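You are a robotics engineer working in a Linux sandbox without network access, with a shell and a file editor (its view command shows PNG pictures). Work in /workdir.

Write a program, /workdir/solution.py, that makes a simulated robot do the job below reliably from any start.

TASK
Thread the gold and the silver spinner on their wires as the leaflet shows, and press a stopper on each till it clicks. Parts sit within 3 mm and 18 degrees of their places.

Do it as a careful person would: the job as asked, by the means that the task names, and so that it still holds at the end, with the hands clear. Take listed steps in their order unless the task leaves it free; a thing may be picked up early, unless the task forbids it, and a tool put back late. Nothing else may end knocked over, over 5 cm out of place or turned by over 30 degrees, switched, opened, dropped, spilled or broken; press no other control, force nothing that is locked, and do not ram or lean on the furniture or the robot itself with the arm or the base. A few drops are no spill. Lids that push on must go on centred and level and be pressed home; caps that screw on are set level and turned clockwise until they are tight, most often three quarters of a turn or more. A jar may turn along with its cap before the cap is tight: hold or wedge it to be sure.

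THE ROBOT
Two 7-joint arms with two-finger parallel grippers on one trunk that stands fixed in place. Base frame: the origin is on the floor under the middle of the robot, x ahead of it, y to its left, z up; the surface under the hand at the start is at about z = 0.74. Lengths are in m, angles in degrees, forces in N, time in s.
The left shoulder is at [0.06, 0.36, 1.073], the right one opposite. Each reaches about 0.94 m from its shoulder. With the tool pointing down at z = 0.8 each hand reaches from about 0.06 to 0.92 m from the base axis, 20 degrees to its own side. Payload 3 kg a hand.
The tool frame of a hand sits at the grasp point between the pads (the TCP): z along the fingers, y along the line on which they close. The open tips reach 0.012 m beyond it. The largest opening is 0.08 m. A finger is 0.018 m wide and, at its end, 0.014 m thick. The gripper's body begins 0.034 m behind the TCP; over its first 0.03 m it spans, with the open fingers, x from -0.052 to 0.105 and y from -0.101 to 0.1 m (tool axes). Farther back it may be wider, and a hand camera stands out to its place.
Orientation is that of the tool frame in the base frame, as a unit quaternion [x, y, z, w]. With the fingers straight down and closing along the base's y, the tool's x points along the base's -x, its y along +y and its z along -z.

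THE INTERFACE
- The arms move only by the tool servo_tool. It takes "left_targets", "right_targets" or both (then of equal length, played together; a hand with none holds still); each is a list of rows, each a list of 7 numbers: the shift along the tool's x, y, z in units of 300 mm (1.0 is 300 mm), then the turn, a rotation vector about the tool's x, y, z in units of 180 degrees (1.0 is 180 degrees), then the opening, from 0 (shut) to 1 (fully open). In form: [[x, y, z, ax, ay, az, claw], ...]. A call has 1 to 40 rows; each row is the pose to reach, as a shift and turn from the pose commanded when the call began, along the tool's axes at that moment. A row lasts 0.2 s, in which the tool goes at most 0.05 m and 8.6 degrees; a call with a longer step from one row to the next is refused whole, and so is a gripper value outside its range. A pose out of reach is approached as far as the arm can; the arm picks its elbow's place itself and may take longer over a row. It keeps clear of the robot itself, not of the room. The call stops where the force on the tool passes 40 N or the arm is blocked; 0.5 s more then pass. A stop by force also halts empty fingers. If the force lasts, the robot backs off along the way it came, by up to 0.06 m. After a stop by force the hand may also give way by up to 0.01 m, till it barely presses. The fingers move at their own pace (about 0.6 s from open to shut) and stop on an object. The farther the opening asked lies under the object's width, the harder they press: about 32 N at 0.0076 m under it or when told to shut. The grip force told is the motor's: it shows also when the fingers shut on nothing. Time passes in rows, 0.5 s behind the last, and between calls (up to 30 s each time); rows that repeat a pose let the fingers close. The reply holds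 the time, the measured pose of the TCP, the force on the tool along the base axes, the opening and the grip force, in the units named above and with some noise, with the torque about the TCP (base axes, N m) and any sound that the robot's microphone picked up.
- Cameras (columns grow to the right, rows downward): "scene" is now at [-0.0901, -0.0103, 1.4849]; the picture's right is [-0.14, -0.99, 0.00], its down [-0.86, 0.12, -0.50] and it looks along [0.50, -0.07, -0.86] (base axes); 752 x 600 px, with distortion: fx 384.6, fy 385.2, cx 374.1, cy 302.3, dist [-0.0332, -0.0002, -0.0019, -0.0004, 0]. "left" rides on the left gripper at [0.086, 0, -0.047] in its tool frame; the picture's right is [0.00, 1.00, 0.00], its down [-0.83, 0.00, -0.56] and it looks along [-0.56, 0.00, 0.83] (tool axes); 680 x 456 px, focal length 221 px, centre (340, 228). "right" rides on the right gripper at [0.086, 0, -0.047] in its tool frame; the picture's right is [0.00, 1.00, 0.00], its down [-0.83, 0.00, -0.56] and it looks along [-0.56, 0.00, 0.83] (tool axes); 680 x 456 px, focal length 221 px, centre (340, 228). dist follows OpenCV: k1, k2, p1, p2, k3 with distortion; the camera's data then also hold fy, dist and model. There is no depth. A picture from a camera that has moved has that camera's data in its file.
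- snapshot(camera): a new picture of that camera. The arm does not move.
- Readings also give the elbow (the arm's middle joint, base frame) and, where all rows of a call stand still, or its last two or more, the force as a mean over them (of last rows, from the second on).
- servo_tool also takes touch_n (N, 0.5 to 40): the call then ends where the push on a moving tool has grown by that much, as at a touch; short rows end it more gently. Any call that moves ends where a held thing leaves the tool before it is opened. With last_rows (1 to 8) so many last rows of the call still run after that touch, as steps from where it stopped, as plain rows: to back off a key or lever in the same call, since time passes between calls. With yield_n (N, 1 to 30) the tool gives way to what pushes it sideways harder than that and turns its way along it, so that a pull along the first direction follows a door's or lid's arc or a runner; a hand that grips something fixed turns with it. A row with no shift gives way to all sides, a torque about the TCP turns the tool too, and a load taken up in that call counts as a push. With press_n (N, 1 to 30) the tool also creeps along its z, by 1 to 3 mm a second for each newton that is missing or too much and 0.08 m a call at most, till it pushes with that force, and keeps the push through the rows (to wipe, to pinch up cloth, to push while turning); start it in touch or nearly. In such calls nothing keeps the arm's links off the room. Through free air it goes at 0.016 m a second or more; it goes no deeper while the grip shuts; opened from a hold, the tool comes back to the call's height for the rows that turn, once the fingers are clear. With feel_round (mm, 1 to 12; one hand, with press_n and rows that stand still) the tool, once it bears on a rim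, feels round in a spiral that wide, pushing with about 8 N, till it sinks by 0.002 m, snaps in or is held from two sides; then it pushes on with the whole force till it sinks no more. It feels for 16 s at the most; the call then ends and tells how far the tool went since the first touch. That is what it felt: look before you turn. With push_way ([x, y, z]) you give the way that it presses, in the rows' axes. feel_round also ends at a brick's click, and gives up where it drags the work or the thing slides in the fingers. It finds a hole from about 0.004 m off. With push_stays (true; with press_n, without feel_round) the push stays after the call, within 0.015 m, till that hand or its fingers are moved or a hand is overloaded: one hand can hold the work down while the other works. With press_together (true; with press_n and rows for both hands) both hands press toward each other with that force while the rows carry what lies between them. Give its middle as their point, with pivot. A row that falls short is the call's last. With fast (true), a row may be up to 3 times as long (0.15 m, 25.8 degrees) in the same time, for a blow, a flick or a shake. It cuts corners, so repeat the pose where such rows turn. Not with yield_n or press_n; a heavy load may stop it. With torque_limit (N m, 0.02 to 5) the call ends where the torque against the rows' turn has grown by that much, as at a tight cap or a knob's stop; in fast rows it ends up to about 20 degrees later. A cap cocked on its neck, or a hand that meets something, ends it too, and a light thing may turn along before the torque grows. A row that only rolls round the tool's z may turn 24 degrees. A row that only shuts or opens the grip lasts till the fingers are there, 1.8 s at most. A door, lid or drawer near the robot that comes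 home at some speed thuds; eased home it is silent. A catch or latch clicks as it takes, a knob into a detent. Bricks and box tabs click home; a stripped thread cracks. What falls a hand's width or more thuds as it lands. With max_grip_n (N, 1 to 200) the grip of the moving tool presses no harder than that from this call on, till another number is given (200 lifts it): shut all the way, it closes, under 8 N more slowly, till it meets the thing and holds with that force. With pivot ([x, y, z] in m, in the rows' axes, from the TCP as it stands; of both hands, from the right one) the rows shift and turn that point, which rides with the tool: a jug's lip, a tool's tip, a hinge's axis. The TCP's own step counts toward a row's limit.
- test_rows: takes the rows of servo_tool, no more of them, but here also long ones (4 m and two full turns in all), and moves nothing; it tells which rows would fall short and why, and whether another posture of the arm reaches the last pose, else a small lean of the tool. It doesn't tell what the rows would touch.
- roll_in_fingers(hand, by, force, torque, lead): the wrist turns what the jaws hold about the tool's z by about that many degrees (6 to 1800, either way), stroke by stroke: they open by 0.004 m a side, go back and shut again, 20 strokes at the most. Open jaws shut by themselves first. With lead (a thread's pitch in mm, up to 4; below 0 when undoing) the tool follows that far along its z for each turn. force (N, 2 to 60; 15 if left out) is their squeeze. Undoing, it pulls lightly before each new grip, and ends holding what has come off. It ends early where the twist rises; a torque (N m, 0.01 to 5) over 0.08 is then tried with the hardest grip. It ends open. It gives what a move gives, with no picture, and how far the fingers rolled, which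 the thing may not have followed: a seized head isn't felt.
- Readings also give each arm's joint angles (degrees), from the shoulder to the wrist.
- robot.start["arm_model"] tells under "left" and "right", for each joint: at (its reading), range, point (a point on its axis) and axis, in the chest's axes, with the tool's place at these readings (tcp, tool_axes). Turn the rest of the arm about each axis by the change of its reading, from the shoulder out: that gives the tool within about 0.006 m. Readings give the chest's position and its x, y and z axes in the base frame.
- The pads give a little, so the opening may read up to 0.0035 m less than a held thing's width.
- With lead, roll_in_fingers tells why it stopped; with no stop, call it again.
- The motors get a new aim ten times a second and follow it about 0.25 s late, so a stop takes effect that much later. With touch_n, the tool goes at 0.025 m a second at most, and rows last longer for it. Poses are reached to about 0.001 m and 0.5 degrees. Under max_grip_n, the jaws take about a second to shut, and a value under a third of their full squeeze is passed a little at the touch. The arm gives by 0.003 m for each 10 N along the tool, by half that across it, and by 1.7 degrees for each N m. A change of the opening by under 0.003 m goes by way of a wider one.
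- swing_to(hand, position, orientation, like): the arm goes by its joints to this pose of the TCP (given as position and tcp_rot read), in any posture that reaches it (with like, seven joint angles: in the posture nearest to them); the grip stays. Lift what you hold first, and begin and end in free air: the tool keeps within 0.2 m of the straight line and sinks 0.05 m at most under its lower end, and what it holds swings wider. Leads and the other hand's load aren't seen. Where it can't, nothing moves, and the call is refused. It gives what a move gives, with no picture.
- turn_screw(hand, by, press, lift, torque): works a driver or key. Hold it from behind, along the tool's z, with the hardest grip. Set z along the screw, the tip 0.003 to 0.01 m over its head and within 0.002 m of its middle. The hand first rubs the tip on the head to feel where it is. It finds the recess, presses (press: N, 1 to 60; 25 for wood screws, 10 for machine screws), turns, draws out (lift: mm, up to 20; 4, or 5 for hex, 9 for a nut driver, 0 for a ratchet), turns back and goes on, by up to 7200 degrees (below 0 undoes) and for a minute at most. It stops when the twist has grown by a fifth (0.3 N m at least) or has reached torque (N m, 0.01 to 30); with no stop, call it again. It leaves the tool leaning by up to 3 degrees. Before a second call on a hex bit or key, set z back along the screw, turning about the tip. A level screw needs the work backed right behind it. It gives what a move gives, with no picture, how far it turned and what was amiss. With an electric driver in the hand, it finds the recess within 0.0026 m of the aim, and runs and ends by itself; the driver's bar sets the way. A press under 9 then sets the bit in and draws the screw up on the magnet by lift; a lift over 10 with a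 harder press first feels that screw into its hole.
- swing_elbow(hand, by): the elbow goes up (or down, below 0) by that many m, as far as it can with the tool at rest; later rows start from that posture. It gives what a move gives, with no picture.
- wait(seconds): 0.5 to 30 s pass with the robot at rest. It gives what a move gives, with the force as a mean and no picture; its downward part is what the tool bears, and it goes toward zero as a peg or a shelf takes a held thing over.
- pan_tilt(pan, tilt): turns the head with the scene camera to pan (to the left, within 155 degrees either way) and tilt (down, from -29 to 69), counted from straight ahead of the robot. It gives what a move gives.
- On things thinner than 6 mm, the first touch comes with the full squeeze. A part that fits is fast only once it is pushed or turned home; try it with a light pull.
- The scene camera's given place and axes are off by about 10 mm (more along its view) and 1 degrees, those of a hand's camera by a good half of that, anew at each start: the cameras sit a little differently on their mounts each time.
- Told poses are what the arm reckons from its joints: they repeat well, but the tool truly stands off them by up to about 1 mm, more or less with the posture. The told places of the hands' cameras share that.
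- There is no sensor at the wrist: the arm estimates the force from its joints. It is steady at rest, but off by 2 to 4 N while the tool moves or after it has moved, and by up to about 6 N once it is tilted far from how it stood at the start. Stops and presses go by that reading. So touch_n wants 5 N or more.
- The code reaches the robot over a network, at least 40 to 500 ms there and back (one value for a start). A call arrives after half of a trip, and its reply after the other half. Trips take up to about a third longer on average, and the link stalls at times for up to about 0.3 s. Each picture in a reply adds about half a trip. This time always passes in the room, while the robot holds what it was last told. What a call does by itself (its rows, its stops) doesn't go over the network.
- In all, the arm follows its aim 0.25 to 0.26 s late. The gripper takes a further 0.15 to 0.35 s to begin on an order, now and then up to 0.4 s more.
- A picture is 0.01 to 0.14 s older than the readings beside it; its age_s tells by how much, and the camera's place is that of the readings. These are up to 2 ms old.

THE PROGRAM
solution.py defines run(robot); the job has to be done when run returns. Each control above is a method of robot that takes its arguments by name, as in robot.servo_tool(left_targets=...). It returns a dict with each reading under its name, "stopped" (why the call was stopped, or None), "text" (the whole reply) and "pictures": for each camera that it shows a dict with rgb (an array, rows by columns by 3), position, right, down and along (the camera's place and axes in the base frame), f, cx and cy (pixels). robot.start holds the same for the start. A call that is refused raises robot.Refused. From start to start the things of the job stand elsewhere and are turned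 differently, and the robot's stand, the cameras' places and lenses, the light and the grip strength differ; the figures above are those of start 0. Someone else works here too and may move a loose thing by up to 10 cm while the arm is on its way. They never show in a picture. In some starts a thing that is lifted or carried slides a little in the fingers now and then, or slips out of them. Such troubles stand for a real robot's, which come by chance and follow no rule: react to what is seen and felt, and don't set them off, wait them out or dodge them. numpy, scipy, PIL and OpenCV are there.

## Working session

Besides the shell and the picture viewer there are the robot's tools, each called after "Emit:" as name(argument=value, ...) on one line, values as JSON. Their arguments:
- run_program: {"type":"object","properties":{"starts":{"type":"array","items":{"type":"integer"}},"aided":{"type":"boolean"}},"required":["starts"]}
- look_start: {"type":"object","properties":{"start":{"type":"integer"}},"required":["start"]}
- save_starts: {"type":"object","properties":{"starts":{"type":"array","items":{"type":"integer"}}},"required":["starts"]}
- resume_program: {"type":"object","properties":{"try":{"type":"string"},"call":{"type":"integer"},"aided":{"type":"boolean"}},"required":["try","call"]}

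Start 0 reads:
time_s: 0.0
left_position: [0.5162, 0.1317, 1.0755]
left_tcp_rot: [0.0, 1.0, 0.0, 0.0]
left_wrist_force: [0.0, 0.0, 0.0]
left_wrist_torque: [0.0, 0.0, 0.0]
left_gripper_width: 0.0799
left_finger_force: 0.1
left_joint angles: [21.2, -6.5, 5.3, 125.5, 0.7, 61.0, 26.1]
left_elbow: [0.0999, 0.3361, 1.3958]
right_position: [0.6023, -0.3456, 1.0786]
right_tcp_rot: [0.0, 1.0, 0.0, 0.0]
right_wrist_force: [0.0, 0.0, 0.0]
right_wrist_torque: [0.0, 0.0, 0.0]
right_gripper_width: 0.0799
right_finger_force: 0.1
right_joint angles: [2.4, -1.2, -0.9, 118.8, 0.0, 62.3, 1.5]
right_elbow: [0.1362, -0.358, 1.3911]
chest position: [-0.0001, -0.0002, 1.073]
chest axes: [[1.0, 0.0004, 0.0], [-0.0004, 1.0, 0.0], [0.0, 0.0, 1.0]]
head pan, tilt: [-8.0, 59.7]
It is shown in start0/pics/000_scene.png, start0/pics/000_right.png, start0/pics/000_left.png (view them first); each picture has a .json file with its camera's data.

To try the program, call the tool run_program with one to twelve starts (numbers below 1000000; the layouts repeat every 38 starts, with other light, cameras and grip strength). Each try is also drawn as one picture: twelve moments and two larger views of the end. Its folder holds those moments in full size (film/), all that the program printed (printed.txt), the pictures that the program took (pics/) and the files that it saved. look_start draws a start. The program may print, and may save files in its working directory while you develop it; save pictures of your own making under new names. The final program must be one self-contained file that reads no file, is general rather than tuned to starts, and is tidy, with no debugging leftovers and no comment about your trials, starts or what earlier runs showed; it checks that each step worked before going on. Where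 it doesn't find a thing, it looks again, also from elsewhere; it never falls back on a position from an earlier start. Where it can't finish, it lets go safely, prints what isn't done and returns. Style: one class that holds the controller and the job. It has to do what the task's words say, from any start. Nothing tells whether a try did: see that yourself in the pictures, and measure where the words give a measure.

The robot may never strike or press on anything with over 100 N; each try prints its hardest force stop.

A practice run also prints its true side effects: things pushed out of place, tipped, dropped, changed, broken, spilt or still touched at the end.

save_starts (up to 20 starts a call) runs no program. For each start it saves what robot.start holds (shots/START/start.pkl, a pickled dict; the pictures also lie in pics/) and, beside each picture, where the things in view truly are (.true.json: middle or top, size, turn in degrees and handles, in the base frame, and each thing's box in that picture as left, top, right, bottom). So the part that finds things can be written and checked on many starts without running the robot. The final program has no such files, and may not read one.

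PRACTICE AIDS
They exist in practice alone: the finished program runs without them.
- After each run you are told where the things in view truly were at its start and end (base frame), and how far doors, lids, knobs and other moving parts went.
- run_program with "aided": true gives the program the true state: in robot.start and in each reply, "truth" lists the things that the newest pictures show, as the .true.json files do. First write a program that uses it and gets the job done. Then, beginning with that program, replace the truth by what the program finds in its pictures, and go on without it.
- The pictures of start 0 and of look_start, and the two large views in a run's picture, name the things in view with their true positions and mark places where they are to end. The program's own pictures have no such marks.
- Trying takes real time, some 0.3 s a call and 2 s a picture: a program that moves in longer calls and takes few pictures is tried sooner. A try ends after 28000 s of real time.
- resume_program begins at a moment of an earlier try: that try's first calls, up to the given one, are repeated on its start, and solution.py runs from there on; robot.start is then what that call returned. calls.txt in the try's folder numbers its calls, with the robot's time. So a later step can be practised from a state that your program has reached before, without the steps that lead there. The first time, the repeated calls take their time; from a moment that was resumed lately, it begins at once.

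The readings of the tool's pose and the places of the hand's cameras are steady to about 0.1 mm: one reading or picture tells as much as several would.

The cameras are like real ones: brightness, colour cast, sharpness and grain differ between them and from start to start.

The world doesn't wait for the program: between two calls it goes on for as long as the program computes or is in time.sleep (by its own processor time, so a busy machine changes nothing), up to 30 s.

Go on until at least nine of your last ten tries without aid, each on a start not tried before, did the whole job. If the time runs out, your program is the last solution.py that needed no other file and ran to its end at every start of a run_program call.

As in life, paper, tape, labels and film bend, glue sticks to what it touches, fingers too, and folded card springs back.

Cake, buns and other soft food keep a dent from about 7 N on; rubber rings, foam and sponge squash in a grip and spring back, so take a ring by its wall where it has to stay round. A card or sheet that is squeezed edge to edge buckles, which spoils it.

```bash
cd /workdir; ls -laR . | head -50; cat start0/pics/*.json; nproc; free -g; python3 -V
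```

```text
.:
total 16
drwxr-xr-x  4 agent agent 4096 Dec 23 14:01 .
drwxr-xr-x 22 root  root  4096 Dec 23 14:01 ..
drwxr-xr-x  2 agent agent 4096 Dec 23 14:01 pics
drwxr-xr-x  3 agent agent 4096 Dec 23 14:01 start0

./pics:
total 8
drwxr-xr-x 2 agent agent 4096 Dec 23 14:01 .
drwxr-xr-x 4 agent agent 4096 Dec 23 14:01 ..

./start0:
total 12
drwxr-xr-x 3 agent agent 4096 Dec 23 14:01 .
drwxr-xr-x 4 agent agent 4096 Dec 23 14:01 ..
drwxr-xr-x 2 agent agent 4096 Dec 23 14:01 pics

./start0/pics:
total 1412
drwxr-xr-x 2 agent agent   4096 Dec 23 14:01 .
drwxr-xr-x 3 agent agent   4096 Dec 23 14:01 ..
-rw-r--r-- 1 agent agent    195 Jan  1  1970 000_left.json
-rw-r--r-- 1 agent agent 445774 Jan  1  1970 000_left.png
-rw-r--r-- 1 agent agent    198 Jan  1  1970 000_right.json
-rw-r--r-- 1 agent agent 429949 Jan  1  1970 000_right.png
-rw-r--r-- 1 agent agent    282 Jan  1  1970 000_scene.json
-rw-r--r-- 1 agent agent 544892 Jan  1  1970 000_scene.png
{"position": [0.432, 0.1319, 1.1231], "right": [-0.0009, 1.0, -0.0002], "down": [0.8274, 0.0009, 0.5617], "along": [0.5617, 0.0003, -0.8274], "f": 220.8, "cx": 340.0, "cy": 228.0, "age_s": 0.036}{"position": [0.5154, -0.3458, 1.1255], "right": [-0.0007, 1.0, -0.0007], "down": [0.8271, 0.0009, 0.5622], "along": [0.5622, -0.0001, -0.8271], "f": 220.8, "cx": 340.0, "cy": 228.0, "age_s": 0.046}{"position": [-0.0901, -0.0103, 1.4849], "right": [-0.1381, -0.9904, 0.0], "down": [-0.8552, 0.1193, -0.5045], "along": [0.4996, -0.0697, -0.8634], "f": 384.6, "cx": 374.1, "cy": 302.3, "fy": 385.2, "dist": [-0.0332, -0.0002, -0.0019, -0.0004, 0], "model": "radial", "age_s": 0.025}2
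               total        used        free      shared  buff/cache   available
Mem:               3           0           3           0           0           3
Swap:              0           0           0
Python 3.13.15
```

View /workdir/start0/pics/000_scene.png

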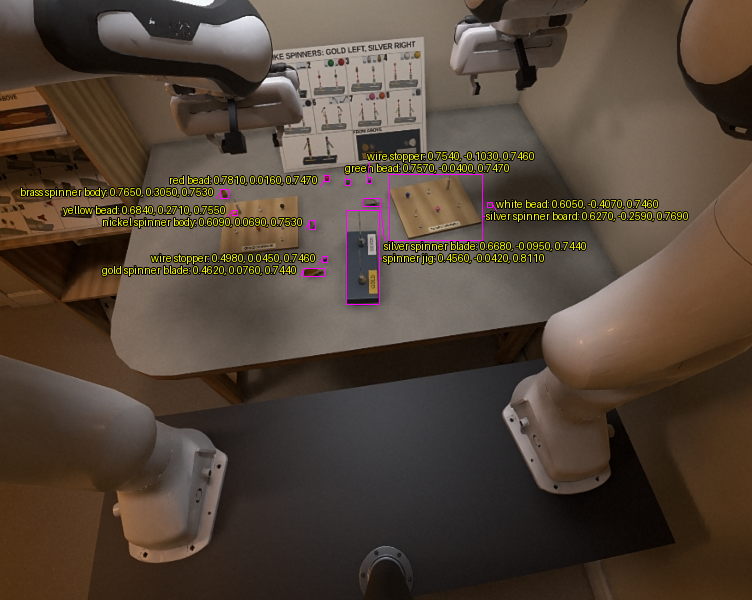

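View /workdir/start0/pics/000_right.png

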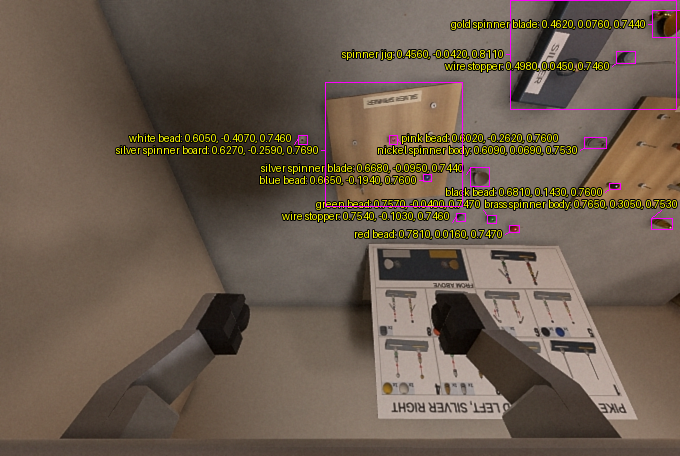

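View /workdir/start0/pics/000_left.png

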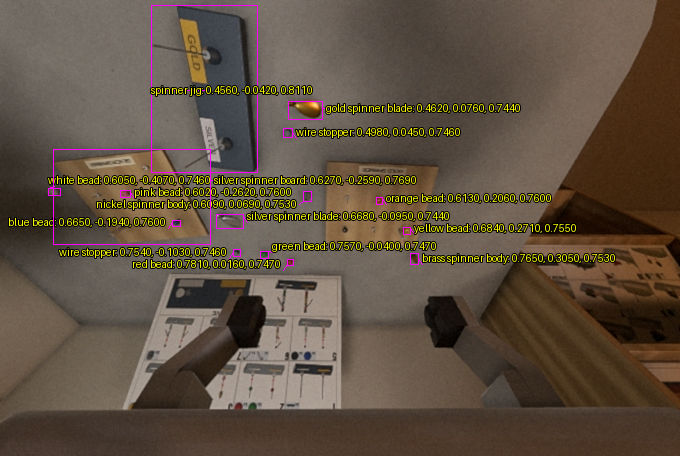

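Emit:
save_starts(starts=[0,1,2,3,4,5,6,7,8,9,10,11,12,13,14,15,16,17,18,19])

```text
shots/0: start.pkl, pics/000_scene.true.json, pics/000_right.true.json, pics/000_left.true.json
shots/1: start.pkl, pics/000_scene.true.json, pics/000_right.true.json, pics/000_left.true.json
shots/2: start.pkl, pics/000_scene.true.json, pics/000_right.true.json, pics/000_left.true.json
shots/3: start.pkl, pics/000_scene.true.json, pics/000_right.true.json, pics/000_left.true.json
shots/4: start.pkl, pics/000_scene.true.json, pics/000_right.true.json, pics/000_left.true.json
shots/5: start.pkl, pics/000_scene.true.json, pics/000_right.true.json, pics/000_left.true.json
shots/6: start.pkl, pics/000_scene.true.json, pics/000_right.true.json, pics/000_left.true.json
shots/7: start.pkl, pics/000_scene.true.json, pics/000_right.true.json, pics/000_left.true.json
shots/8: start.pkl, pics/000_scene.true.json, pics/000_right.true.json, pics/000_left.true.json
shots/9: start.pkl, pics/000_scene.true.json, pics/000_right.true.json, pics/000_left.true.json
shots/10: start.pkl, pics/000_scene.true.json, pics/000_right.true.json, pics/000_left.true.json
shots/11: start.pkl, pics/000_scene.true.json, pics/000_right.true.json, pics/000_left.true.json
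shots/12: start.pkl, pics/000_scene.true.json, pics/000_right.true.json, pics/000_left.true.json
shots/13: start.pkl, pics/000_scene.true.json, pics/000_right.true.json, pics/000_left.true.json
shots/14: start.pkl, pics/000_scene.true.json, pics/000_right.true.json, pics/000_left.true.json
shots/15: start.pkl, pics/000_scene.true.json, pics/000_right.true.json, pics/000_left.true.json
shots/16: start.pkl, pics/000_scene.true.json, pics/000_right.true.json, pics/000_left.true.json
shots/17: start.pkl, pics/000_scene.true.json, pics/000_right.true.json, pics/000_left.true.json
shots/18: start.pkl, pics/000_scene.true.json, pics/000_right.true.json, pics/000_left.true.json
shots/19: start.pkl, pics/000_scene.true.json, pics/000_right.true.json, pics/000_left.true.json
```

Emit:
look_start(start=1)

```text
time_s: 0.0
left_position: [0.5619, 0.3007, 1.0773]
left_tcp_rot: [-0.001, 1.0, 0.0, 0.0]
left_wrist_force: [0.0, 0.0, 0.0]
left_wrist_torque: [0.0, 0.0, 0.0]
left_gripper_width: 0.0801
left_finger_force: 0.0
left_joint angles: [3.3, -7.4, 3.4, 126.2, 0.5, 61.2, 6.4]
left_elbow: [0.101, 0.353, 1.397]
right_position: [0.5354, -0.2167, 1.0189]
right_tcp_rot: [-0.001, 1.0, 0.0, -0.001]
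right_wrist_force: [0.0, 0.0, 0.0]
right_wrist_torque: [0.0, 0.0, 0.0]
right_gripper_width: 0.0801
right_finger_force: 0.2
right_joint angles: [11.4, -5.1, 5.2, 132.7, 0.6, 52.5, 16.2]
right_elbow: [0.111, -0.3419, 1.3952]
chest position: [-0.0, -0.0001, 1.0728]
chest axes: [[1.0, 0.0004, 0.0], [-0.0004, 1.0, 0.0], [0.0, 0.0, 1.0]]
head pan, tilt: [2.9, 48.3]
pictures: runs/002_start1/pics/000_scene.png, runs/002_start1/pics/000_right.png, runs/002_start1/pics/000_left.png
```

```bash
cd /workdir; cat shots/0/pics/000_scene.true.json; echo; python3 -c "
import pickle
d=pickle.load(open('shots/0/start.pkl','rb'))
for k,v in d.items():
    if k!='pictures': print(k,v)
for k,v in d['pictures'].items(): print(k,{a:b for a,b in v.items() if a!='rgb'})
"; pip list 2>/dev/null
```

```text
{"time_s": 0.0, "things": [{"name": "spinner jig", "centre": [0.456, -0.042, 0.811], "size": [0.2, 0.075, 0.143], "yaw": -7.0, "tilt": 0, "foot_top_z": [0.74, 0.883], "box": [346, 210, 379, 304]}, {"name": "red bead", "centre": [0.781, 0.016, 0.747], "size": [0.016, 0.016, 0.015], "yaw": 127.0, "tilt": 0, "foot_top_z": [0.74, 0.755], "box": [324, 175, 329, 181]}, {"name": "brass spinner body", "centre": [0.765, 0.305, 0.753], "size": [0.014, 0.014, 0.026], "yaw": 5.0, "tilt": 0, "foot_top_z": [0.74, 0.766], "box": [220, 189, 228, 198]}, {"name": "yellow bead", "centre": [0.684, 0.271, 0.755], "size": [0.014, 0.014, 0.013], "yaw": -96.0, "tilt": 0, "foot_top_z": [0.749, 0.762], "box": [232, 210, 237, 215]}, {"name": "black bead", "centre": [0.681, 0.143, 0.76], "size": [0.012, 0.012, 0.01], "yaw": 88.0, "tilt": 0, "foot_top_z": [0.755, 0.765]}, {"name": "gold spinner blade", "centre": [0.462, 0.076, 0.744], "size": [0.035, 0.024, 0.04], "yaw": 75.0, "tilt": 40, "foot_top_z": [0.718, 0.771], "box":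 [303, 268, 324, 276]}, {"name": "orange bead", "centre": [0.613, 0.206, 0.76], "size": [0.012, 0.012, 0.01], "yaw": 88.0, "tilt": 0, "foot_top_z": [0.755, 0.765]}, {"name": "green bead", "centre": [0.757, -0.04, 0.747], "size": [0.016, 0.016, 0.015], "yaw": -20.0, "tilt": 0, "foot_top_z": [0.74, 0.755], "box": [345, 179, 350, 185]}, {"name": "nickel spinner body", "centre": [0.609, 0.069, 0.753], "size": [0.014, 0.014, 0.026], "yaw": -138.0, "tilt": 0, "foot_top_z": [0.74, 0.766], "box": [309, 220, 315, 229]}, {"name": "white bead", "centre": [0.605, -0.407, 0.746], "size": [0.014, 0.014, 0.013], "yaw": 70.0, "tilt": 0, "foot_top_z": [0.74, 0.753], "box": [487, 202, 492, 207]}, {"name": "blue bead", "centre": [0.665, -0.194, 0.76], "size": [0.012, 0.012, 0.01], "yaw": -83.0, "tilt": 0, "foot_top_z": [0.755, 0.765]}, {"name": "silver spinner blade", "centre": [0.668, -0.095, 0.744], "size": [0.035, 0.024, 0.04], "yaw": 52.0, "tilt": 40, "foot_top_z": [0.718, 0.771], "box": [363, 198, 380, 206]}, {"name": "pink bead", "centre": [0.602, -0.262, 0.76], "size": [0.012, 0.012, 0.01], "yaw": -83.0, "tilt": 0, "foot_top_z": [0.755, 0.765]}, {"name": "wire stopper", "centre": [0.498, 0.045, 0.746], "size": [0.012, 0.012, 0.013], "yaw": 5.0, "tilt": 0, "foot_top_z": [0.74, 0.753], "box": [322, 256, 327, 262]}, {"name": "wire stopper", "centre": [0.754, -0.103, 0.746], "size": [0.012, 0.012, 0.013], "yaw": 172.0, "tilt": 0, "foot_top_z": [0.74, 0.753], "box": [367, 177, 371, 183]}, {"name": "silver spinner board", "centre": [0.627, -0.259, 0.769], "size": [0.2, 0.18, 0.059], "yaw": -83.0, "tilt": 0, "foot_top_z": [0.74, 0.799], "box": [389, 174, 482, 240]}]}
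stopped None
text time_s: 0.0
left_position: [0.5162, 0.1317, 1.0755]
left_tcp_rot: [0.0, 1.0, 0.0, 0.0]
left_wrist_force: [0.0, 0.0, 0.0]
left_wrist_torque: [0.0, 0.0, 0.0]
left_gripper_width: 0.0799
left_finger_force: 0.1
left_joint angles: [21.2, -6.5, 5.3, 125.5, 0.7, 61.0, 26.1]
left_elbow: [0.0999, 0.3361, 1.3958]
right_position: [0.6023, -0.3456, 1.0786]
right_tcp_rot: [0.0, 1.0, 0.0, 0.0]
right_wrist_force: [0.0, 0.0, 0.0]
right_wrist_torque: [0.0, 0.0, 0.0]
right_gripper_width: 0.0799
right_finger_force: 0.1
right_joint angles: [2.4, -1.2, -0.9, 118.8, 0.0, 62.3, 1.5]
right_elbow: [0.1362, -0.358, 1.3911]
chest position: [-0.0001, -0.0002, 1.073]
chest axes: [[1.0, 0.0004, 0.0], [-0.0004, 1.0, 0.0], [0.0, 0.0, 1.0]]
head pan, tilt: [-8.0, 59.7]
time_s 0.0
left_position [0.5162, 0.1317, 1.0755]
left_tcp_rot [0.0, 1.0, 0.0, 0.0]
left_wrist_force [0.0, 0.0, 0.0]
left_wrist_torque [0.0, 0.0, 0.0]
left_gripper_width 0.0799
left_finger_force 0.1
left_joint angles [21.2, -6.5, 5.3, 125.5, 0.7, 61.0, 26.1]
left_elbow [0.0999, 0.3361, 1.3958]
right_position [0.6023, -0.3456, 1.0786]
right_tcp_rot [0.0, 1.0, 0.0, 0.0]
right_wrist_force [0.0, 0.0, 0.0]
right_wrist_torque [0.0, 0.0, 0.0]
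right_gripper_width 0.0799
right_finger_force 0.1
right_joint angles [2.4, -1.2, -0.9, 118.8, 0.0, 62.3, 1.5]
right_elbow [0.1362, -0.358, 1.3911]
chest position [-0.0001, -0.0002, 1.073]
chest axes [[1.0, 0.0004, 0.0], [-0.0004, 1.0, 0.0], [0.0, 0.0, 1.0]]
head pan, tilt [-8.0, 59.7]
arm_model {'left': {'at': [21.18, -6.49, 5.26, 125.45, 0.68, 61.02, 26.1], 'range': [[-164.0, 164.0], [-99.0, 99.0], [-164.0, 164.0], [6.0, 174.0], [-164.0, 164.0], [-33.0, 179.0], [-209.0, 119.0]], 'point': [[0.06, 0.36, 0.0], [0.06, 0.36, 0.0], [0.0267, 0.3729, 0.314], [0.1001, 0.3364, 0.3233], [0.4373, 0.1703, 0.2093], [0.4373, 0.1703, 0.2093], [0.5163, 0.1316, 0.1023]], 'axis': [[0.0, 0.0, -1.0], [0.3612, 0.9325, 0.0], [0.1053, -0.0408, -0.9936], [0.4447, 0.8956, 0.0104], [-0.7857, 0.3845, 0.4847], [0.4395, 0.8982, -0.0001], [0.0002, -0.0001, 1.0]], 'slides': [False, False, False, False, False, False, False], 'tcp': [0.5163, 0.1316, 0.0023], 'tool_axes': [[-1.0, -0.0005, 0.0002], [-0.0005, 1.0, 0.0001], [-0.0002, 0.0001, -1.0]]}, 'right': {'at': [2.41, -1.2, -0.91, 118.84, -0.03, 62.34, 1.49], 'range': [[-164.0, 164.0], [-99.0, 99.0], [-164.0, 164.0], [6.0, 174.0], [-164.0, 164.0], [-33.0, 179.0], [-209.0, 119.0]], 'point': [[0.06, -0.36, 0.0], [0.06, -0.36, 0.0], [0.0534, -0.3603, 0.3159], [0.1358, -0.3581, 0.3177], [0.5141, -0.3482, 0.2126], [0.5141, -0.3482, 0.2126], [0.6021, -0.3459, 0.1056]], 'axis': [[0.0, 0.0, 1.0], [-0.042, 0.9991, 0.0], [-0.021, -0.0009, 0.9998], [-0.0261, 0.9997, 0.0003], [0.8856, 0.0233, -0.4639], [-0.0264, 0.9997, -0.0002], [0.0003, -0.0002, -1.0]], 'slides': [False, False, False, False, False, False, False], 'tcp': [0.6022, -0.3459, 0.0056], 'tool_axes': [[-1.0, -0.0005, -0.0003], [-0.0005, 1.0, -0.0002], [0.0003, -0.0002, -1.0]]}}
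scene {'position': array([-0.0901, -0.0103,  1.4849]), 'right': array([-0.1381, -0.9904,  0.    ]), 'down': array([-0.8552,  0.1193, -0.5045]), 'along': array([ 0.4996, -0.0697, -0.8634]), 'f': 384.6, 'cx': 374.1, 'cy': 302.3, 'fy': 385.2, 'dist': array([-0.0332, -0.0002, -0.0019, -0.0004,  0.    ]), 'model': 'radial', 'age_s': 0.025}
right {'position': array([ 0.5154, -0.3458,  1.1255]), 'right': array([-7.e-04,  1.e+00, -7.e-04]), 'down': array([0.8271, 0.0009, 0.5622]), 'along': array([ 5.622e-01, -1.000e-04, -8.271e-01]), 'f': 220.8, 'cx': 340.0, 'cy': 228.0, 'age_s': 0.046}
left {'position': array([0.432 , 0.1319, 1.1231]), 'right': array([-9.e-04,  1.e+00, -2.e-04]), 'down': array([0.8274, 0.0009, 0.5617]), 'along': array([ 5.617e-01,  3.000e-04, -8.274e-01]), 'f': 220.8, 'cx': 340.0, 'cy': 228.0, 'age_s': 0.036}
```

View /workdir/runs/002_start1/pics/000_scene.png

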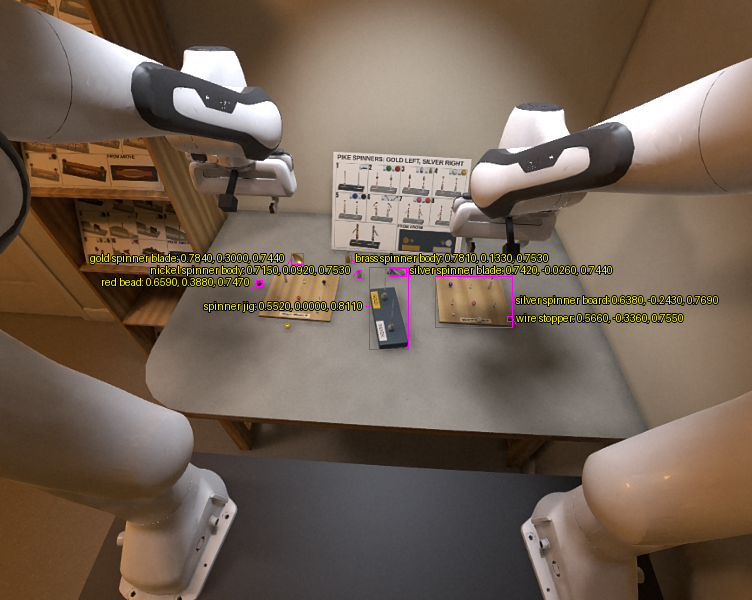

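Emit:
save_starts(starts=[20,21,22,23,24,25,26,27,28,29,30,31,32,33,34,35,36,37])

```text
shots/20: start.pkl, pics/000_scene.true.json, pics/000_right.true.json, pics/000_left.true.json
shots/21: start.pkl, pics/000_scene.true.json, pics/000_right.true.json, pics/000_left.true.json
shots/22: start.pkl, pics/000_scene.true.json, pics/000_right.true.json, pics/000_left.true.json
shots/23: start.pkl, pics/000_scene.true.json, pics/000_right.true.json, pics/000_left.true.json
shots/24: start.pkl, pics/000_scene.true.json, pics/000_right.true.json, pics/000_left.true.json
shots/25: start.pkl, pics/000_scene.true.json, pics/000_right.true.json, pics/000_left.true.json
shots/26: start.pkl, pics/000_scene.true.json, pics/000_right.true.json, pics/000_left.true.json
shots/27: start.pkl, pics/000_scene.true.json, pics/000_right.true.json, pics/000_left.true.json
shots/28: start.pkl, pics/000_scene.true.json, pics/000_right.true.json, pics/000_left.true.json
shots/29: start.pkl, pics/000_scene.true.json, pics/000_right.true.json, pics/000_left.true.json
shots/30: start.pkl, pics/000_scene.true.json, pics/000_right.true.json, pics/000_left.true.json
shots/31: start.pkl, pics/000_scene.true.json, pics/000_right.true.json, pics/000_left.true.json
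shots/32: start.pkl, pics/000_scene.true.json, pics/000_right.true.json, pics/000_left.true.json
shots/33: start.pkl, pics/000_scene.true.json, pics/000_right.true.json, pics/000_left.true.json
shots/34: start.pkl, pics/000_scene.true.json, pics/000_right.true.json, pics/000_left.true.json
shots/35: start.pkl, pics/000_scene.true.json, pics/000_right.true.json, pics/000_left.true.json
shots/36: start.pkl, pics/000_scene.true.json, pics/000_right.true.json, pics/000_left.true.json
shots/37: start.pkl, pics/000_scene.true.json, pics/000_right.true.json, pics/000_left.true.json
```

```bash
cd /workdir; mkdir -p dev; cat > dev/truth.py <<'E'
import json,glob
def truth(s):
    out=[]
    for c in ('scene','left','right'):
        for t in json.load(open(f'/workdir/shots/{s}/pics/000_{c}.true.json'))['things']:
            if not any(o['name']==t['name'] and o.get('centre')==t.get('centre') for o in out): out.append(t)
    return out
E
python3 -c "
import sys; sys.path.insert(0,'dev')
from truth import *
import collections
by=collections.defaultdict(list)
for s in range(38):
    for t in truth(s): by[t['name']].append((s,t))
import numpy as np
for n,l in by.items():
    c=np.array([t['centre'] for s,t in l])
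    print(n,len(l),c.min(0),c.max(0),collections.Counter((tuple(t['size']),t['tilt'],t['centre'][2]) for s,t in l), set(k for s,t in l for k in t))
for s,t in by['spinner jig']: print(s,t['centre'],t['yaw'])
"
```

```text
spinner jig 38 [ 0.456 -0.148  0.811] [0.776 0.079 0.811] Counter({((0.2, 0.075, 0.143), 0, 0.811): 38}) {'foot_top_z', 'centre', 'name', 'size', 'box', 'tilt', 'yaw'}
red bead 38 [ 0.493 -0.089  0.747] [0.895 0.388 0.756] Counter({((0.016, 0.016, 0.015), 0, 0.747): 27, ((0.016, 0.016, 0.015), 0, 0.756): 8, ((0.016, 0.016, 0.015), 90, 0.747): 1, ((0.016, 0.016, 0.015), 65, 0.747): 1, ((0.016, 0.016, 0.015), 142, 0.748): 1}) {'foot_top_z', 'centre', 'name', 'size', 'box', 'tilt', 'yaw'}
brass spinner body 38 [ 0.534 -0.271  0.746] [0.881 0.383 0.762] Counter({((0.014, 0.014, 0.026), 0, 0.753): 32, ((0.014, 0.014, 0.026), 0, 0.762): 5, ((0.014, 0.014, 0.026), 90, 0.746): 1}) {'foot_top_z', 'centre', 'name', 'size', 'box', 'tilt', 'yaw'}
yellow bead 38 [ 0.454 -0.095  0.746] [0.861 0.416 0.755] Counter({((0.014, 0.014, 0.013), 0, 0.746): 28, ((0.014, 0.014, 0.013), 0, 0.755): 9, ((0.014, 0.014, 0.013), 180, 0.746): 1}) {'foot_top_z', 'centre', 'name', 'size', 'box', 'tilt', 'yaw'}
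black bead 37 [0.648 0.037 0.76 ] [0.839 0.262 0.76 ] Counter({((0.012, 0.012, 0.01), 0, 0.76): 37}) {'foot_top_z', 'centre', 'name', 'size', 'tilt', 'yaw'}
gold spinner blade 38 [ 0.462 -0.013  0.744] [0.871 0.414 0.75 ] Counter({((0.035, 0.024, 0.04), 40, 0.744): 21, ((0.035, 0.024, 0.04), 52, 0.748): 7, ((0.035, 0.024, 0.04), 120, 0.747): 3, ((0.035, 0.024, 0.04), 44, 0.745): 3, ((0.035, 0.024, 0.04), 29, 0.75): 3, ((0.035, 0.024, 0.04), 50, 0.746): 1}) {'foot_top_z', 'centre', 'name', 'size', 'box', 'tilt', 'yaw'}
orange bead 38 [0.574 0.092 0.76 ] [0.771 0.313 0.76 ] Counter({((0.012, 0.012, 0.01), 0, 0.76): 38}) {'foot_top_z', 'centre', 'name', 'size', 'tilt', 'yaw'}
green bead 38 [ 0.476 -0.56   0.747] [0.896 0.021 0.756] Counter({((0.016, 0.016, 0.015), 0, 0.747): 27, ((0.016, 0.016, 0.015), 0, 0.756): 6, ((0.016, 0.016, 0.015), 65, 0.747): 2, ((0.016, 0.016, 0.015), 90, 0.747): 2, ((0.016, 0.016, 0.015), 180, 0.747): 1}) {'foot_top_z', 'centre', 'name', 'size', 'box', 'tilt', 'yaw'}
nickel spinner body 38 [ 0.479 -0.484  0.746] [0.852 0.092 0.762] Counter({((0.014, 0.014, 0.026), 0, 0.753): 29, ((0.014, 0.014, 0.026), 0, 0.762): 7, ((0.014, 0.014, 0.026), 90, 0.746): 2}) {'foot_top_z', 'centre', 'name', 'size', 'box', 'tilt', 'yaw'}
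white bead 38 [ 0.494 -0.528  0.746] [ 0.866 -0.026  0.755] Counter({((0.014, 0.014, 0.013), 0, 0.746): 30, ((0.014, 0.014, 0.013), 0, 0.755): 8}) {'foot_top_z', 'centre', 'name', 'size', 'box', 'tilt', 'yaw'}
blue bead 37 [ 0.665 -0.346  0.76 ] [ 0.851 -0.13   0.76 ] Counter({((0.012, 0.012, 0.01), 0, 0.76): 37}) {'foot_top_z', 'centre', 'name', 'size', 'tilt', 'yaw'}
silver spinner blade 38 [ 0.494 -0.535  0.744] [ 0.845 -0.011  0.753] Counter({((0.035, 0.024, 0.04), 40, 0.744): 25, ((0.035, 0.024, 0.04), 40, 0.753): 3, ((0.035, 0.024, 0.04), 52, 0.748): 2, ((0.035, 0.024, 0.04), 120, 0.747): 2, ((0.035, 0.024, 0.04), 30, 0.75): 1, ((0.035, 0.024, 0.04), 32, 0.75): 1, ((0.035, 0.024, 0.04), 52, 0.746): 1, ((0.035, 0.024, 0.04), 44, 0.745): 1, ((0.035, 0.024, 0.04), 47, 0.745): 1, ((0.035, 0.024, 0.04), 29, 0.75): 1}) {'foot_top_z', 'centre', 'name', 'size', 'box', 'tilt', 'yaw'}
pink bead 38 [ 0.595 -0.402  0.76 ] [ 0.775 -0.174  0.76 ] Counter({((0.012, 0.012, 0.01), 0, 0.76): 38}) {'foot_top_z', 'centre', 'name', 'size', 'tilt', 'yaw'}
wire stopper 76 [ 0.488 -0.519  0.746] [0.884 0.341 0.755] Counter({((0.012, 0.012, 0.013), 0, 0.746): 60, ((0.012, 0.012, 0.013), 0, 0.755): 11, ((0.012, 0.012, 0.013), 90, 0.746): 5}) {'foot_top_z', 'centre', 'name', 'size', 'box', 'tilt', 'yaw'}
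silver spinner board 21 [ 0.626 -0.404  0.769] [ 0.8   -0.179  0.769] Counter({((0.2, 0.18, 0.059), 0, 0.769): 21}) {'foot_top_z', 'centre', 'name', 'size', 'box', 'tilt', 'yaw'}
gold spinner board 19 [0.631 0.094 0.769] [0.785 0.292 0.769] Counter({((0.2, 0.18, 0.059), 0, 0.769): 19}) {'foot_top_z', 'centre', 'name', 'size', 'box', 'tilt', 'yaw'}
0 [0.456, -0.042, 0.811] -7.0
1 [0.552, 0.0, 0.811] -168.0
2 [0.532, -0.015, 0.811] -17.0
3 [0.704, -0.129, 0.811] 4.0
4 [0.676, -0.148, 0.811] -145.0
5 [0.741, 0.011, 0.811] -77.0
6 [0.622, 0.011, 0.811] 103.0
7 [0.673, 0.024, 0.811] -179.0
8 [0.776, 0.001, 0.811] -96.0
9 [0.72, -0.09, 0.811] 179.0
10 [0.614, 0.041, 0.811] 179.0
11 [0.595, -0.065, 0.811] -164.0
12 [0.645, -0.118, 0.811] -93.0
13 [0.52, 0.056, 0.811] -115.0
14 [0.665, -0.068, 0.811] -168.0
15 [0.759, -0.142, 0.811] -26.0
16 [0.588, -0.108, 0.811] -24.0
17 [0.587, 0.048, 0.811] -19.0
18 [0.623, 0.043, 0.811] 84.0
19 [0.602, -0.106, 0.811] -174.0
20 [0.543, -0.133, 0.811] -142.0
21 [0.594, -0.029, 0.811] -63.0
22 [0.651, -0.026, 0.811] 17.0
23 [0.511, 0.079, 0.811] 67.0
24 [0.675, -0.128, 0.811] 94.0
25 [0.772, -0.017, 0.811] -169.0
26 [0.566, 0.033, 0.811] 14.0
27 [0.596, 0.068, 0.811] -3.0
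28 [0.748, -0.022, 0.811] -85.0
29 [0.593, 0.066, 0.811] -126.0
30 [0.493, -0.004, 0.811] -168.0
31 [0.635, -0.023, 0.811] 52.0
32 [0.645, -0.023, 0.811] 34.0
33 [0.604, 0.0, 0.811] -110.0
34 [0.584, 0.011, 0.811] -168.0
35 [0.684, -0.041, 0.811] 90.0
36 [0.68, -0.006, 0.811] -90.0
37 [0.646, -0.007, 0.811] -81.0
```

```bash
cd /workdir; python3 -c "
from PIL import Image
W=Image.new('RGB',(4*500,3*330))
for i in range(12):
    im=Image.open(f'shots/{i+2}/pics/000_scene.png').crop((126,40,626,420)).resize((500,330))
    W.paste(im,((i%4)*500,(i//4)*330))
W.save('dev/m.png')
im=Image.open('shots/0/pics/000_right.png').crop((350,230,650,430)).rotate(180).resize((1500,1000),Image.BICUBIC); im.save('dev/l.png')
"
```

```text
(no output)
```

View /workdir/dev/m.png

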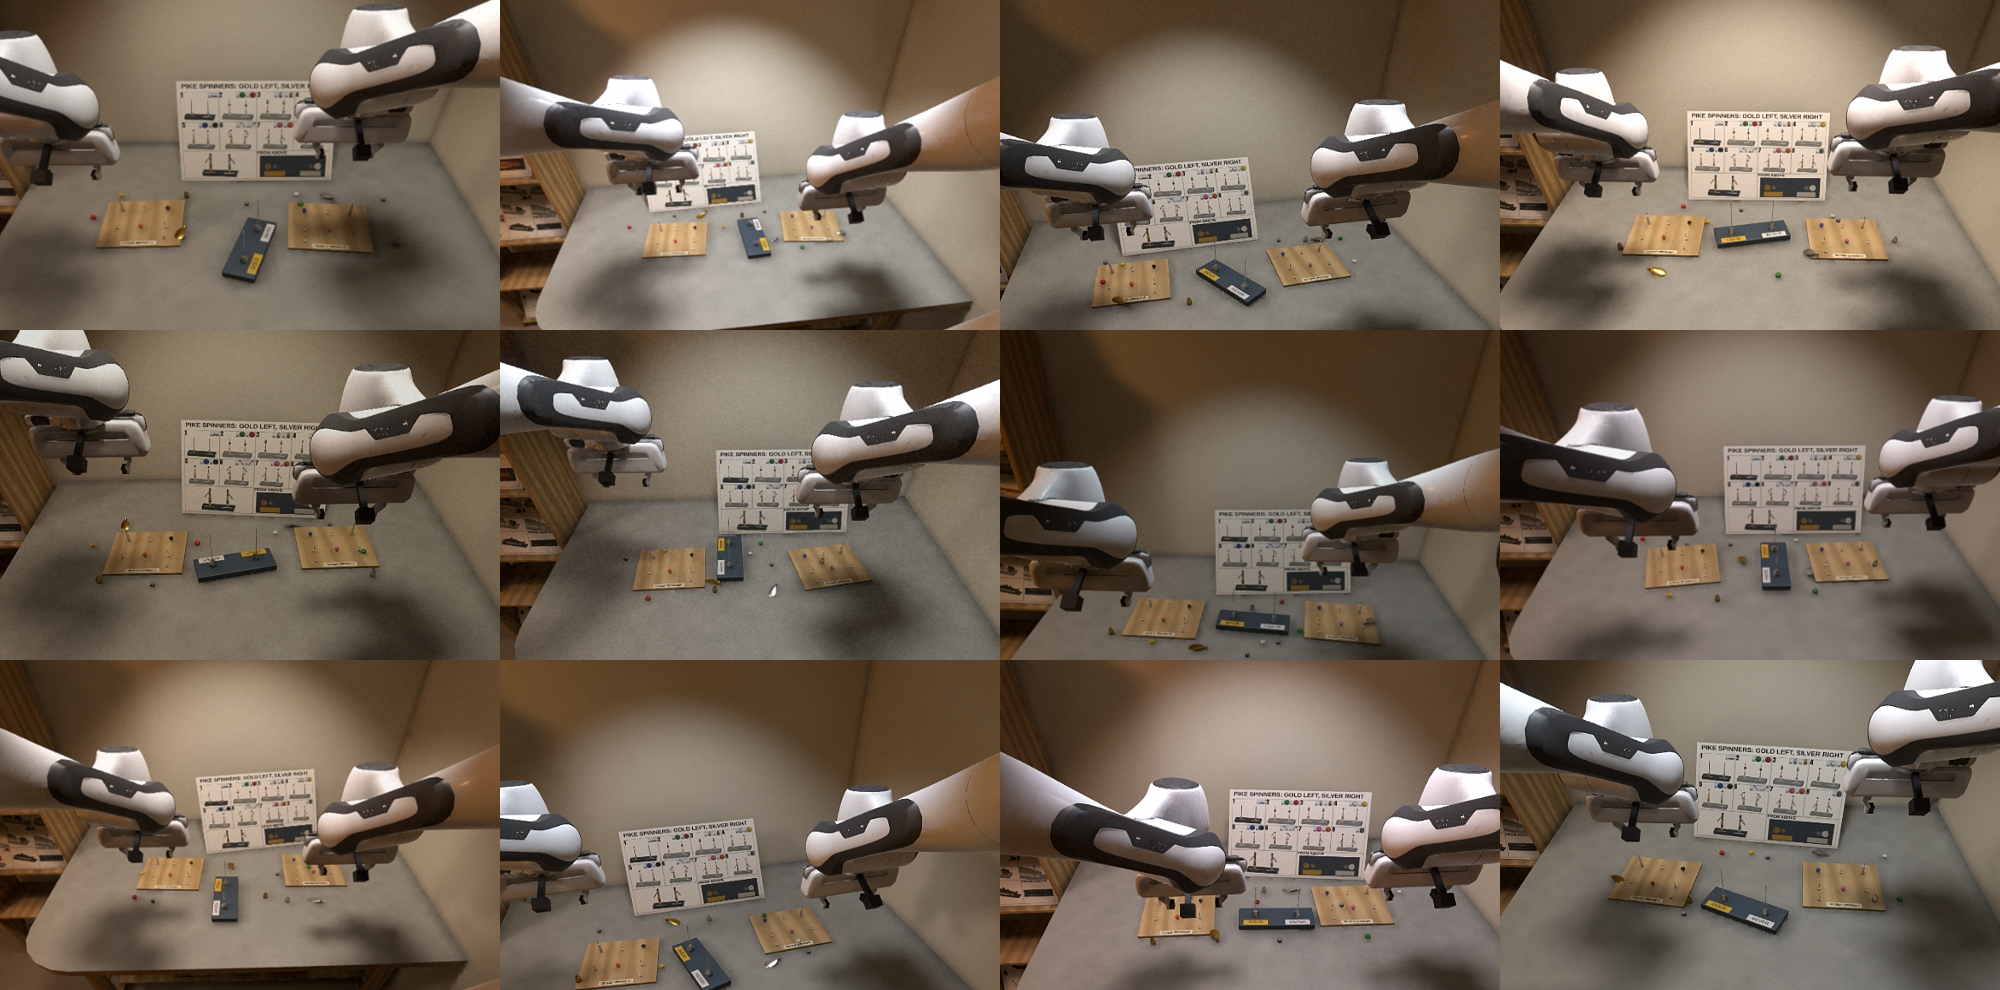

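View /workdir/dev/l.png

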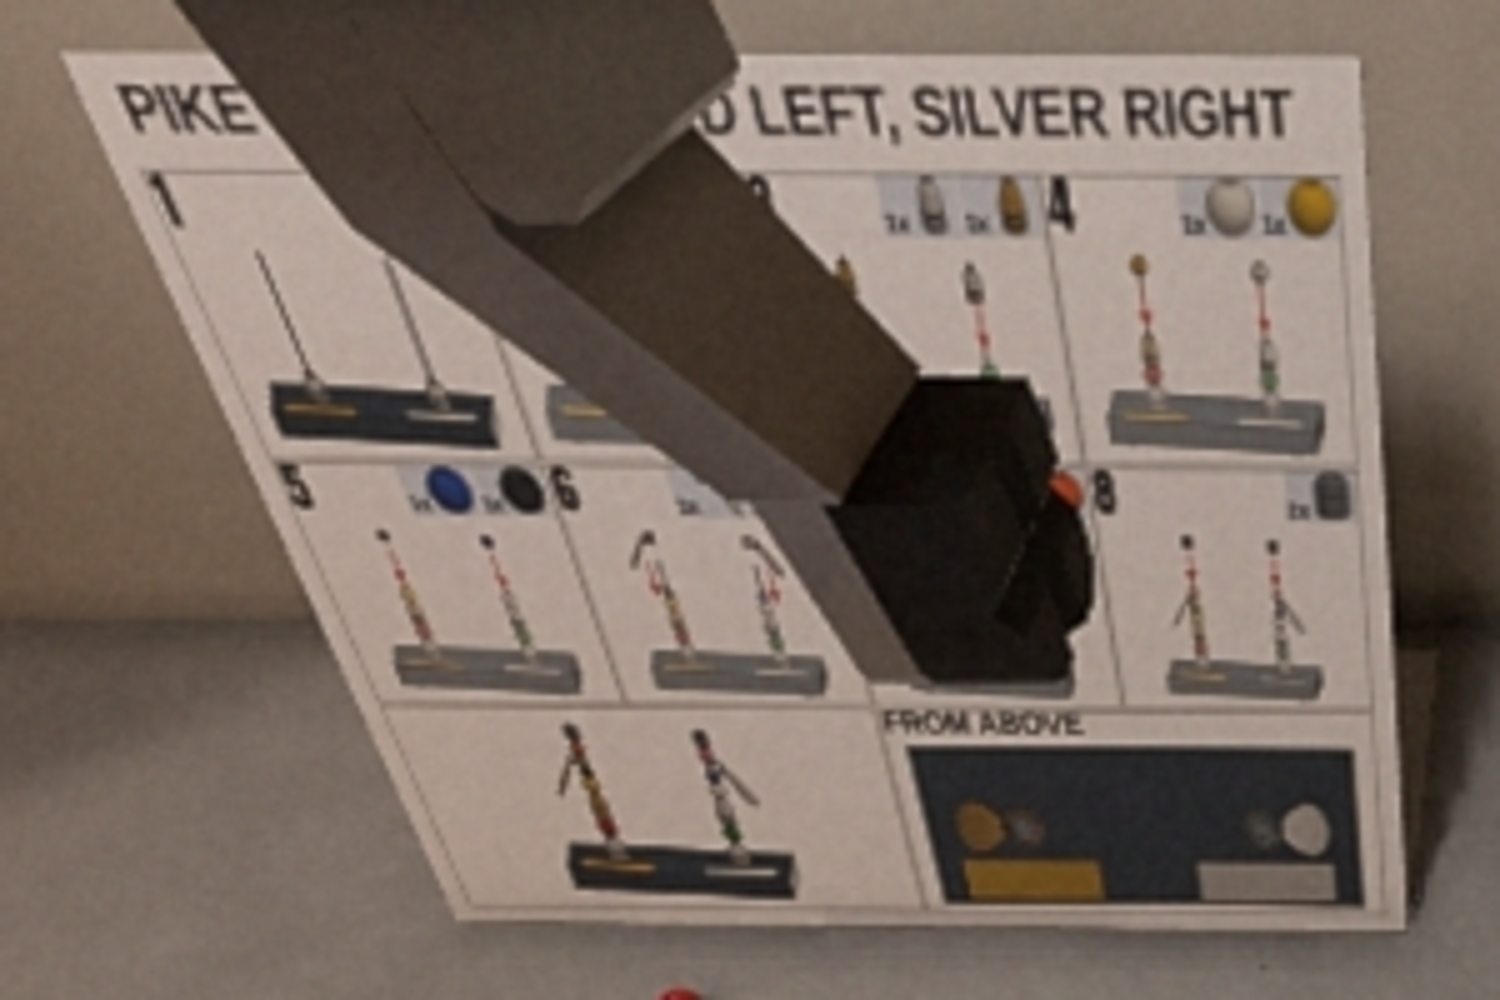

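```bash
cd /workdir; cat > dev/base.py <<'E'
import numpy as np, pickle, time, os, sys
from scipy.spatial.transform import Rotation as Rot
def tool(yaw=0., pitch=0., roll=0.):
    # yaw about base z; pitch about tool y
    return Rot.from_euler('z',yaw,degrees=True).as_matrix() @ np.diag([-1.,1,-1]) @ Rot.from_euler('y',pitch,degrees=True).as_matrix() @ Rot.from_euler('x',roll,degrees=True).as_matrix()
CAMP=np.array([0.086,0,-0.047]); CAMZ=np.array([-0.562,0,0.827])
class X:
    def __init__(s,robot):
        s.r=robot; s.last=robot.start; s.log=[]
        s.cmd={h:s.pose(h) for h in ('left','right')}
        s.op={h:s.last[h+'_gripper_width'] for h in ('left','right')}
    def pose(s,h):
        return np.array(s.last[h+'_position']),Rot.from_quat(s.last[h+'_tcp_rot']).as_matrix()
    def move(s,h,p=None,R=None,op=None,step=0.04,turn=8.,hold=0,**kw):
        p0,R0=s.cmd[h]
        p=p0 if p is None else np.array(p,float); R=R0 if R is None else R
        if op is not None: s.op[h]=op
        d=R0.T@(p-p0); rv=Rot.from_matrix(R0.T@R).as_rotvec()
        n=max(1,int(np.ceil(np.linalg.norm(d)/step)),int(np.ceil(np.degrees(np.linalg.norm(rv))/turn)))
        rows=[list(map(float,[*(d*k/n/0.3),*(rv*k/n/np.pi),min(1,s.op[h]/0.08)])) for k in range(1,n+1)]
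        rows+=rows[-1:]*hold
        t=time.time()
        s.last=s.r.servo_tool(**{h+'_targets':rows},**kw)
        s.cmd[h]=(p,R)
        pm,Rm=s.pose(h)
        print(h,'move',np.round(p,4),'err mm',np.round((pm-p)*1e3,1),'deg',np.round(Rot.from_matrix(R.T@Rm).as_rotvec(degrees=True),2),'w',s.last[h+'_gripper_width'],s.last[h+'_finger_force'],'F',s.last[h+'_wrist_force'],s.last['stopped'],list(s.last.get('pictures',{})),'t',s.last['time_s'],round(time.time()-t,1))
        if s.last['stopped']: s.cmd[h]=(pm,Rm)
        return s.last
    def snap(s,c,tag=''):
        r=s.r.snapshot(camera=c)
        s.log.append(dict(tag=tag,cam=c,pic=r['pictures'][c],read={k:v for k,v in r.items() if k!='pictures'},last={k:v for k,v in s.last.items() if k!='pictures'}))
        return r
    def view(s,h,target,dist,R,tag='',op=None):
        p=np.array(target)-R@(CAMP+CAMZ*dist)
        s.move(h,p,R,op=op); return s.snap(h,tag)
    def save(s): pickle.dump(s.log,open('log.pkl','wb'))
    def truth(s,n): return [np.array(t['centre']) for t in s.r.start['truth'] if t['name']==n]
E
cat dev/base.py - > solution.py <<'E'
def run(robot):
    print(os.getcwd(), os.listdir('.'), os.path.exists('/workdir/dev'), os.cpu_count(), sys.version)
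    import cv2, scipy; print(cv2.__version__, scipy.__version__, np.__version__)
    x=X(robot)
    print(robot.start['truth'])
    try:
        x.move('left',[0.5,0.35,1.07])
        r=x.move('right',[0.70,-0.12,0.95],tool(0,-35))
        print(r['text']); print(r.keys())
        r=x.snap('right','leaflet'); print(r['text']); print(r.keys())
        x.move('right',[0.78,-0.08,0.85],tool(0,-0)); x.snap('right')
        x.move('right',[0.70,-0.1,0.90],tool(0,0),op=0.03)
        x.view('right',[0.668,-0.095,0.744],0.085,tool(0,-0+0) ,'blade') if 0 else None
        for yaw in (0,50,100,140):
            x.move('right',[0.668,-0.095,0.775],tool(yaw,0),op=0.08); x.snap('right','blade')
        x.move('right',[0.668,-0.095,0.85],tool(60,0))
        x.move('right',[0.665,-0.194,0.85],tool(60,0))
        x.move('right',[0.665,-0.194,0.80],tool(60,0),op=0.03); x.snap('right','blue')
        x.move('right',[0.665,-0.194,0.95],tool(60,0))
        x.move('right',[0.5,-0.05,0.95],tool(90,0),op=0.04); x.snap('right','jig')
        x.move('right',[0.5,-0.05,0.90],tool(90,0)); x.snap('right','jig')
        x.move('right',op=0); x.snap('right','jig')
    finally:
        x.save()
E
```

```text
(no output)
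```

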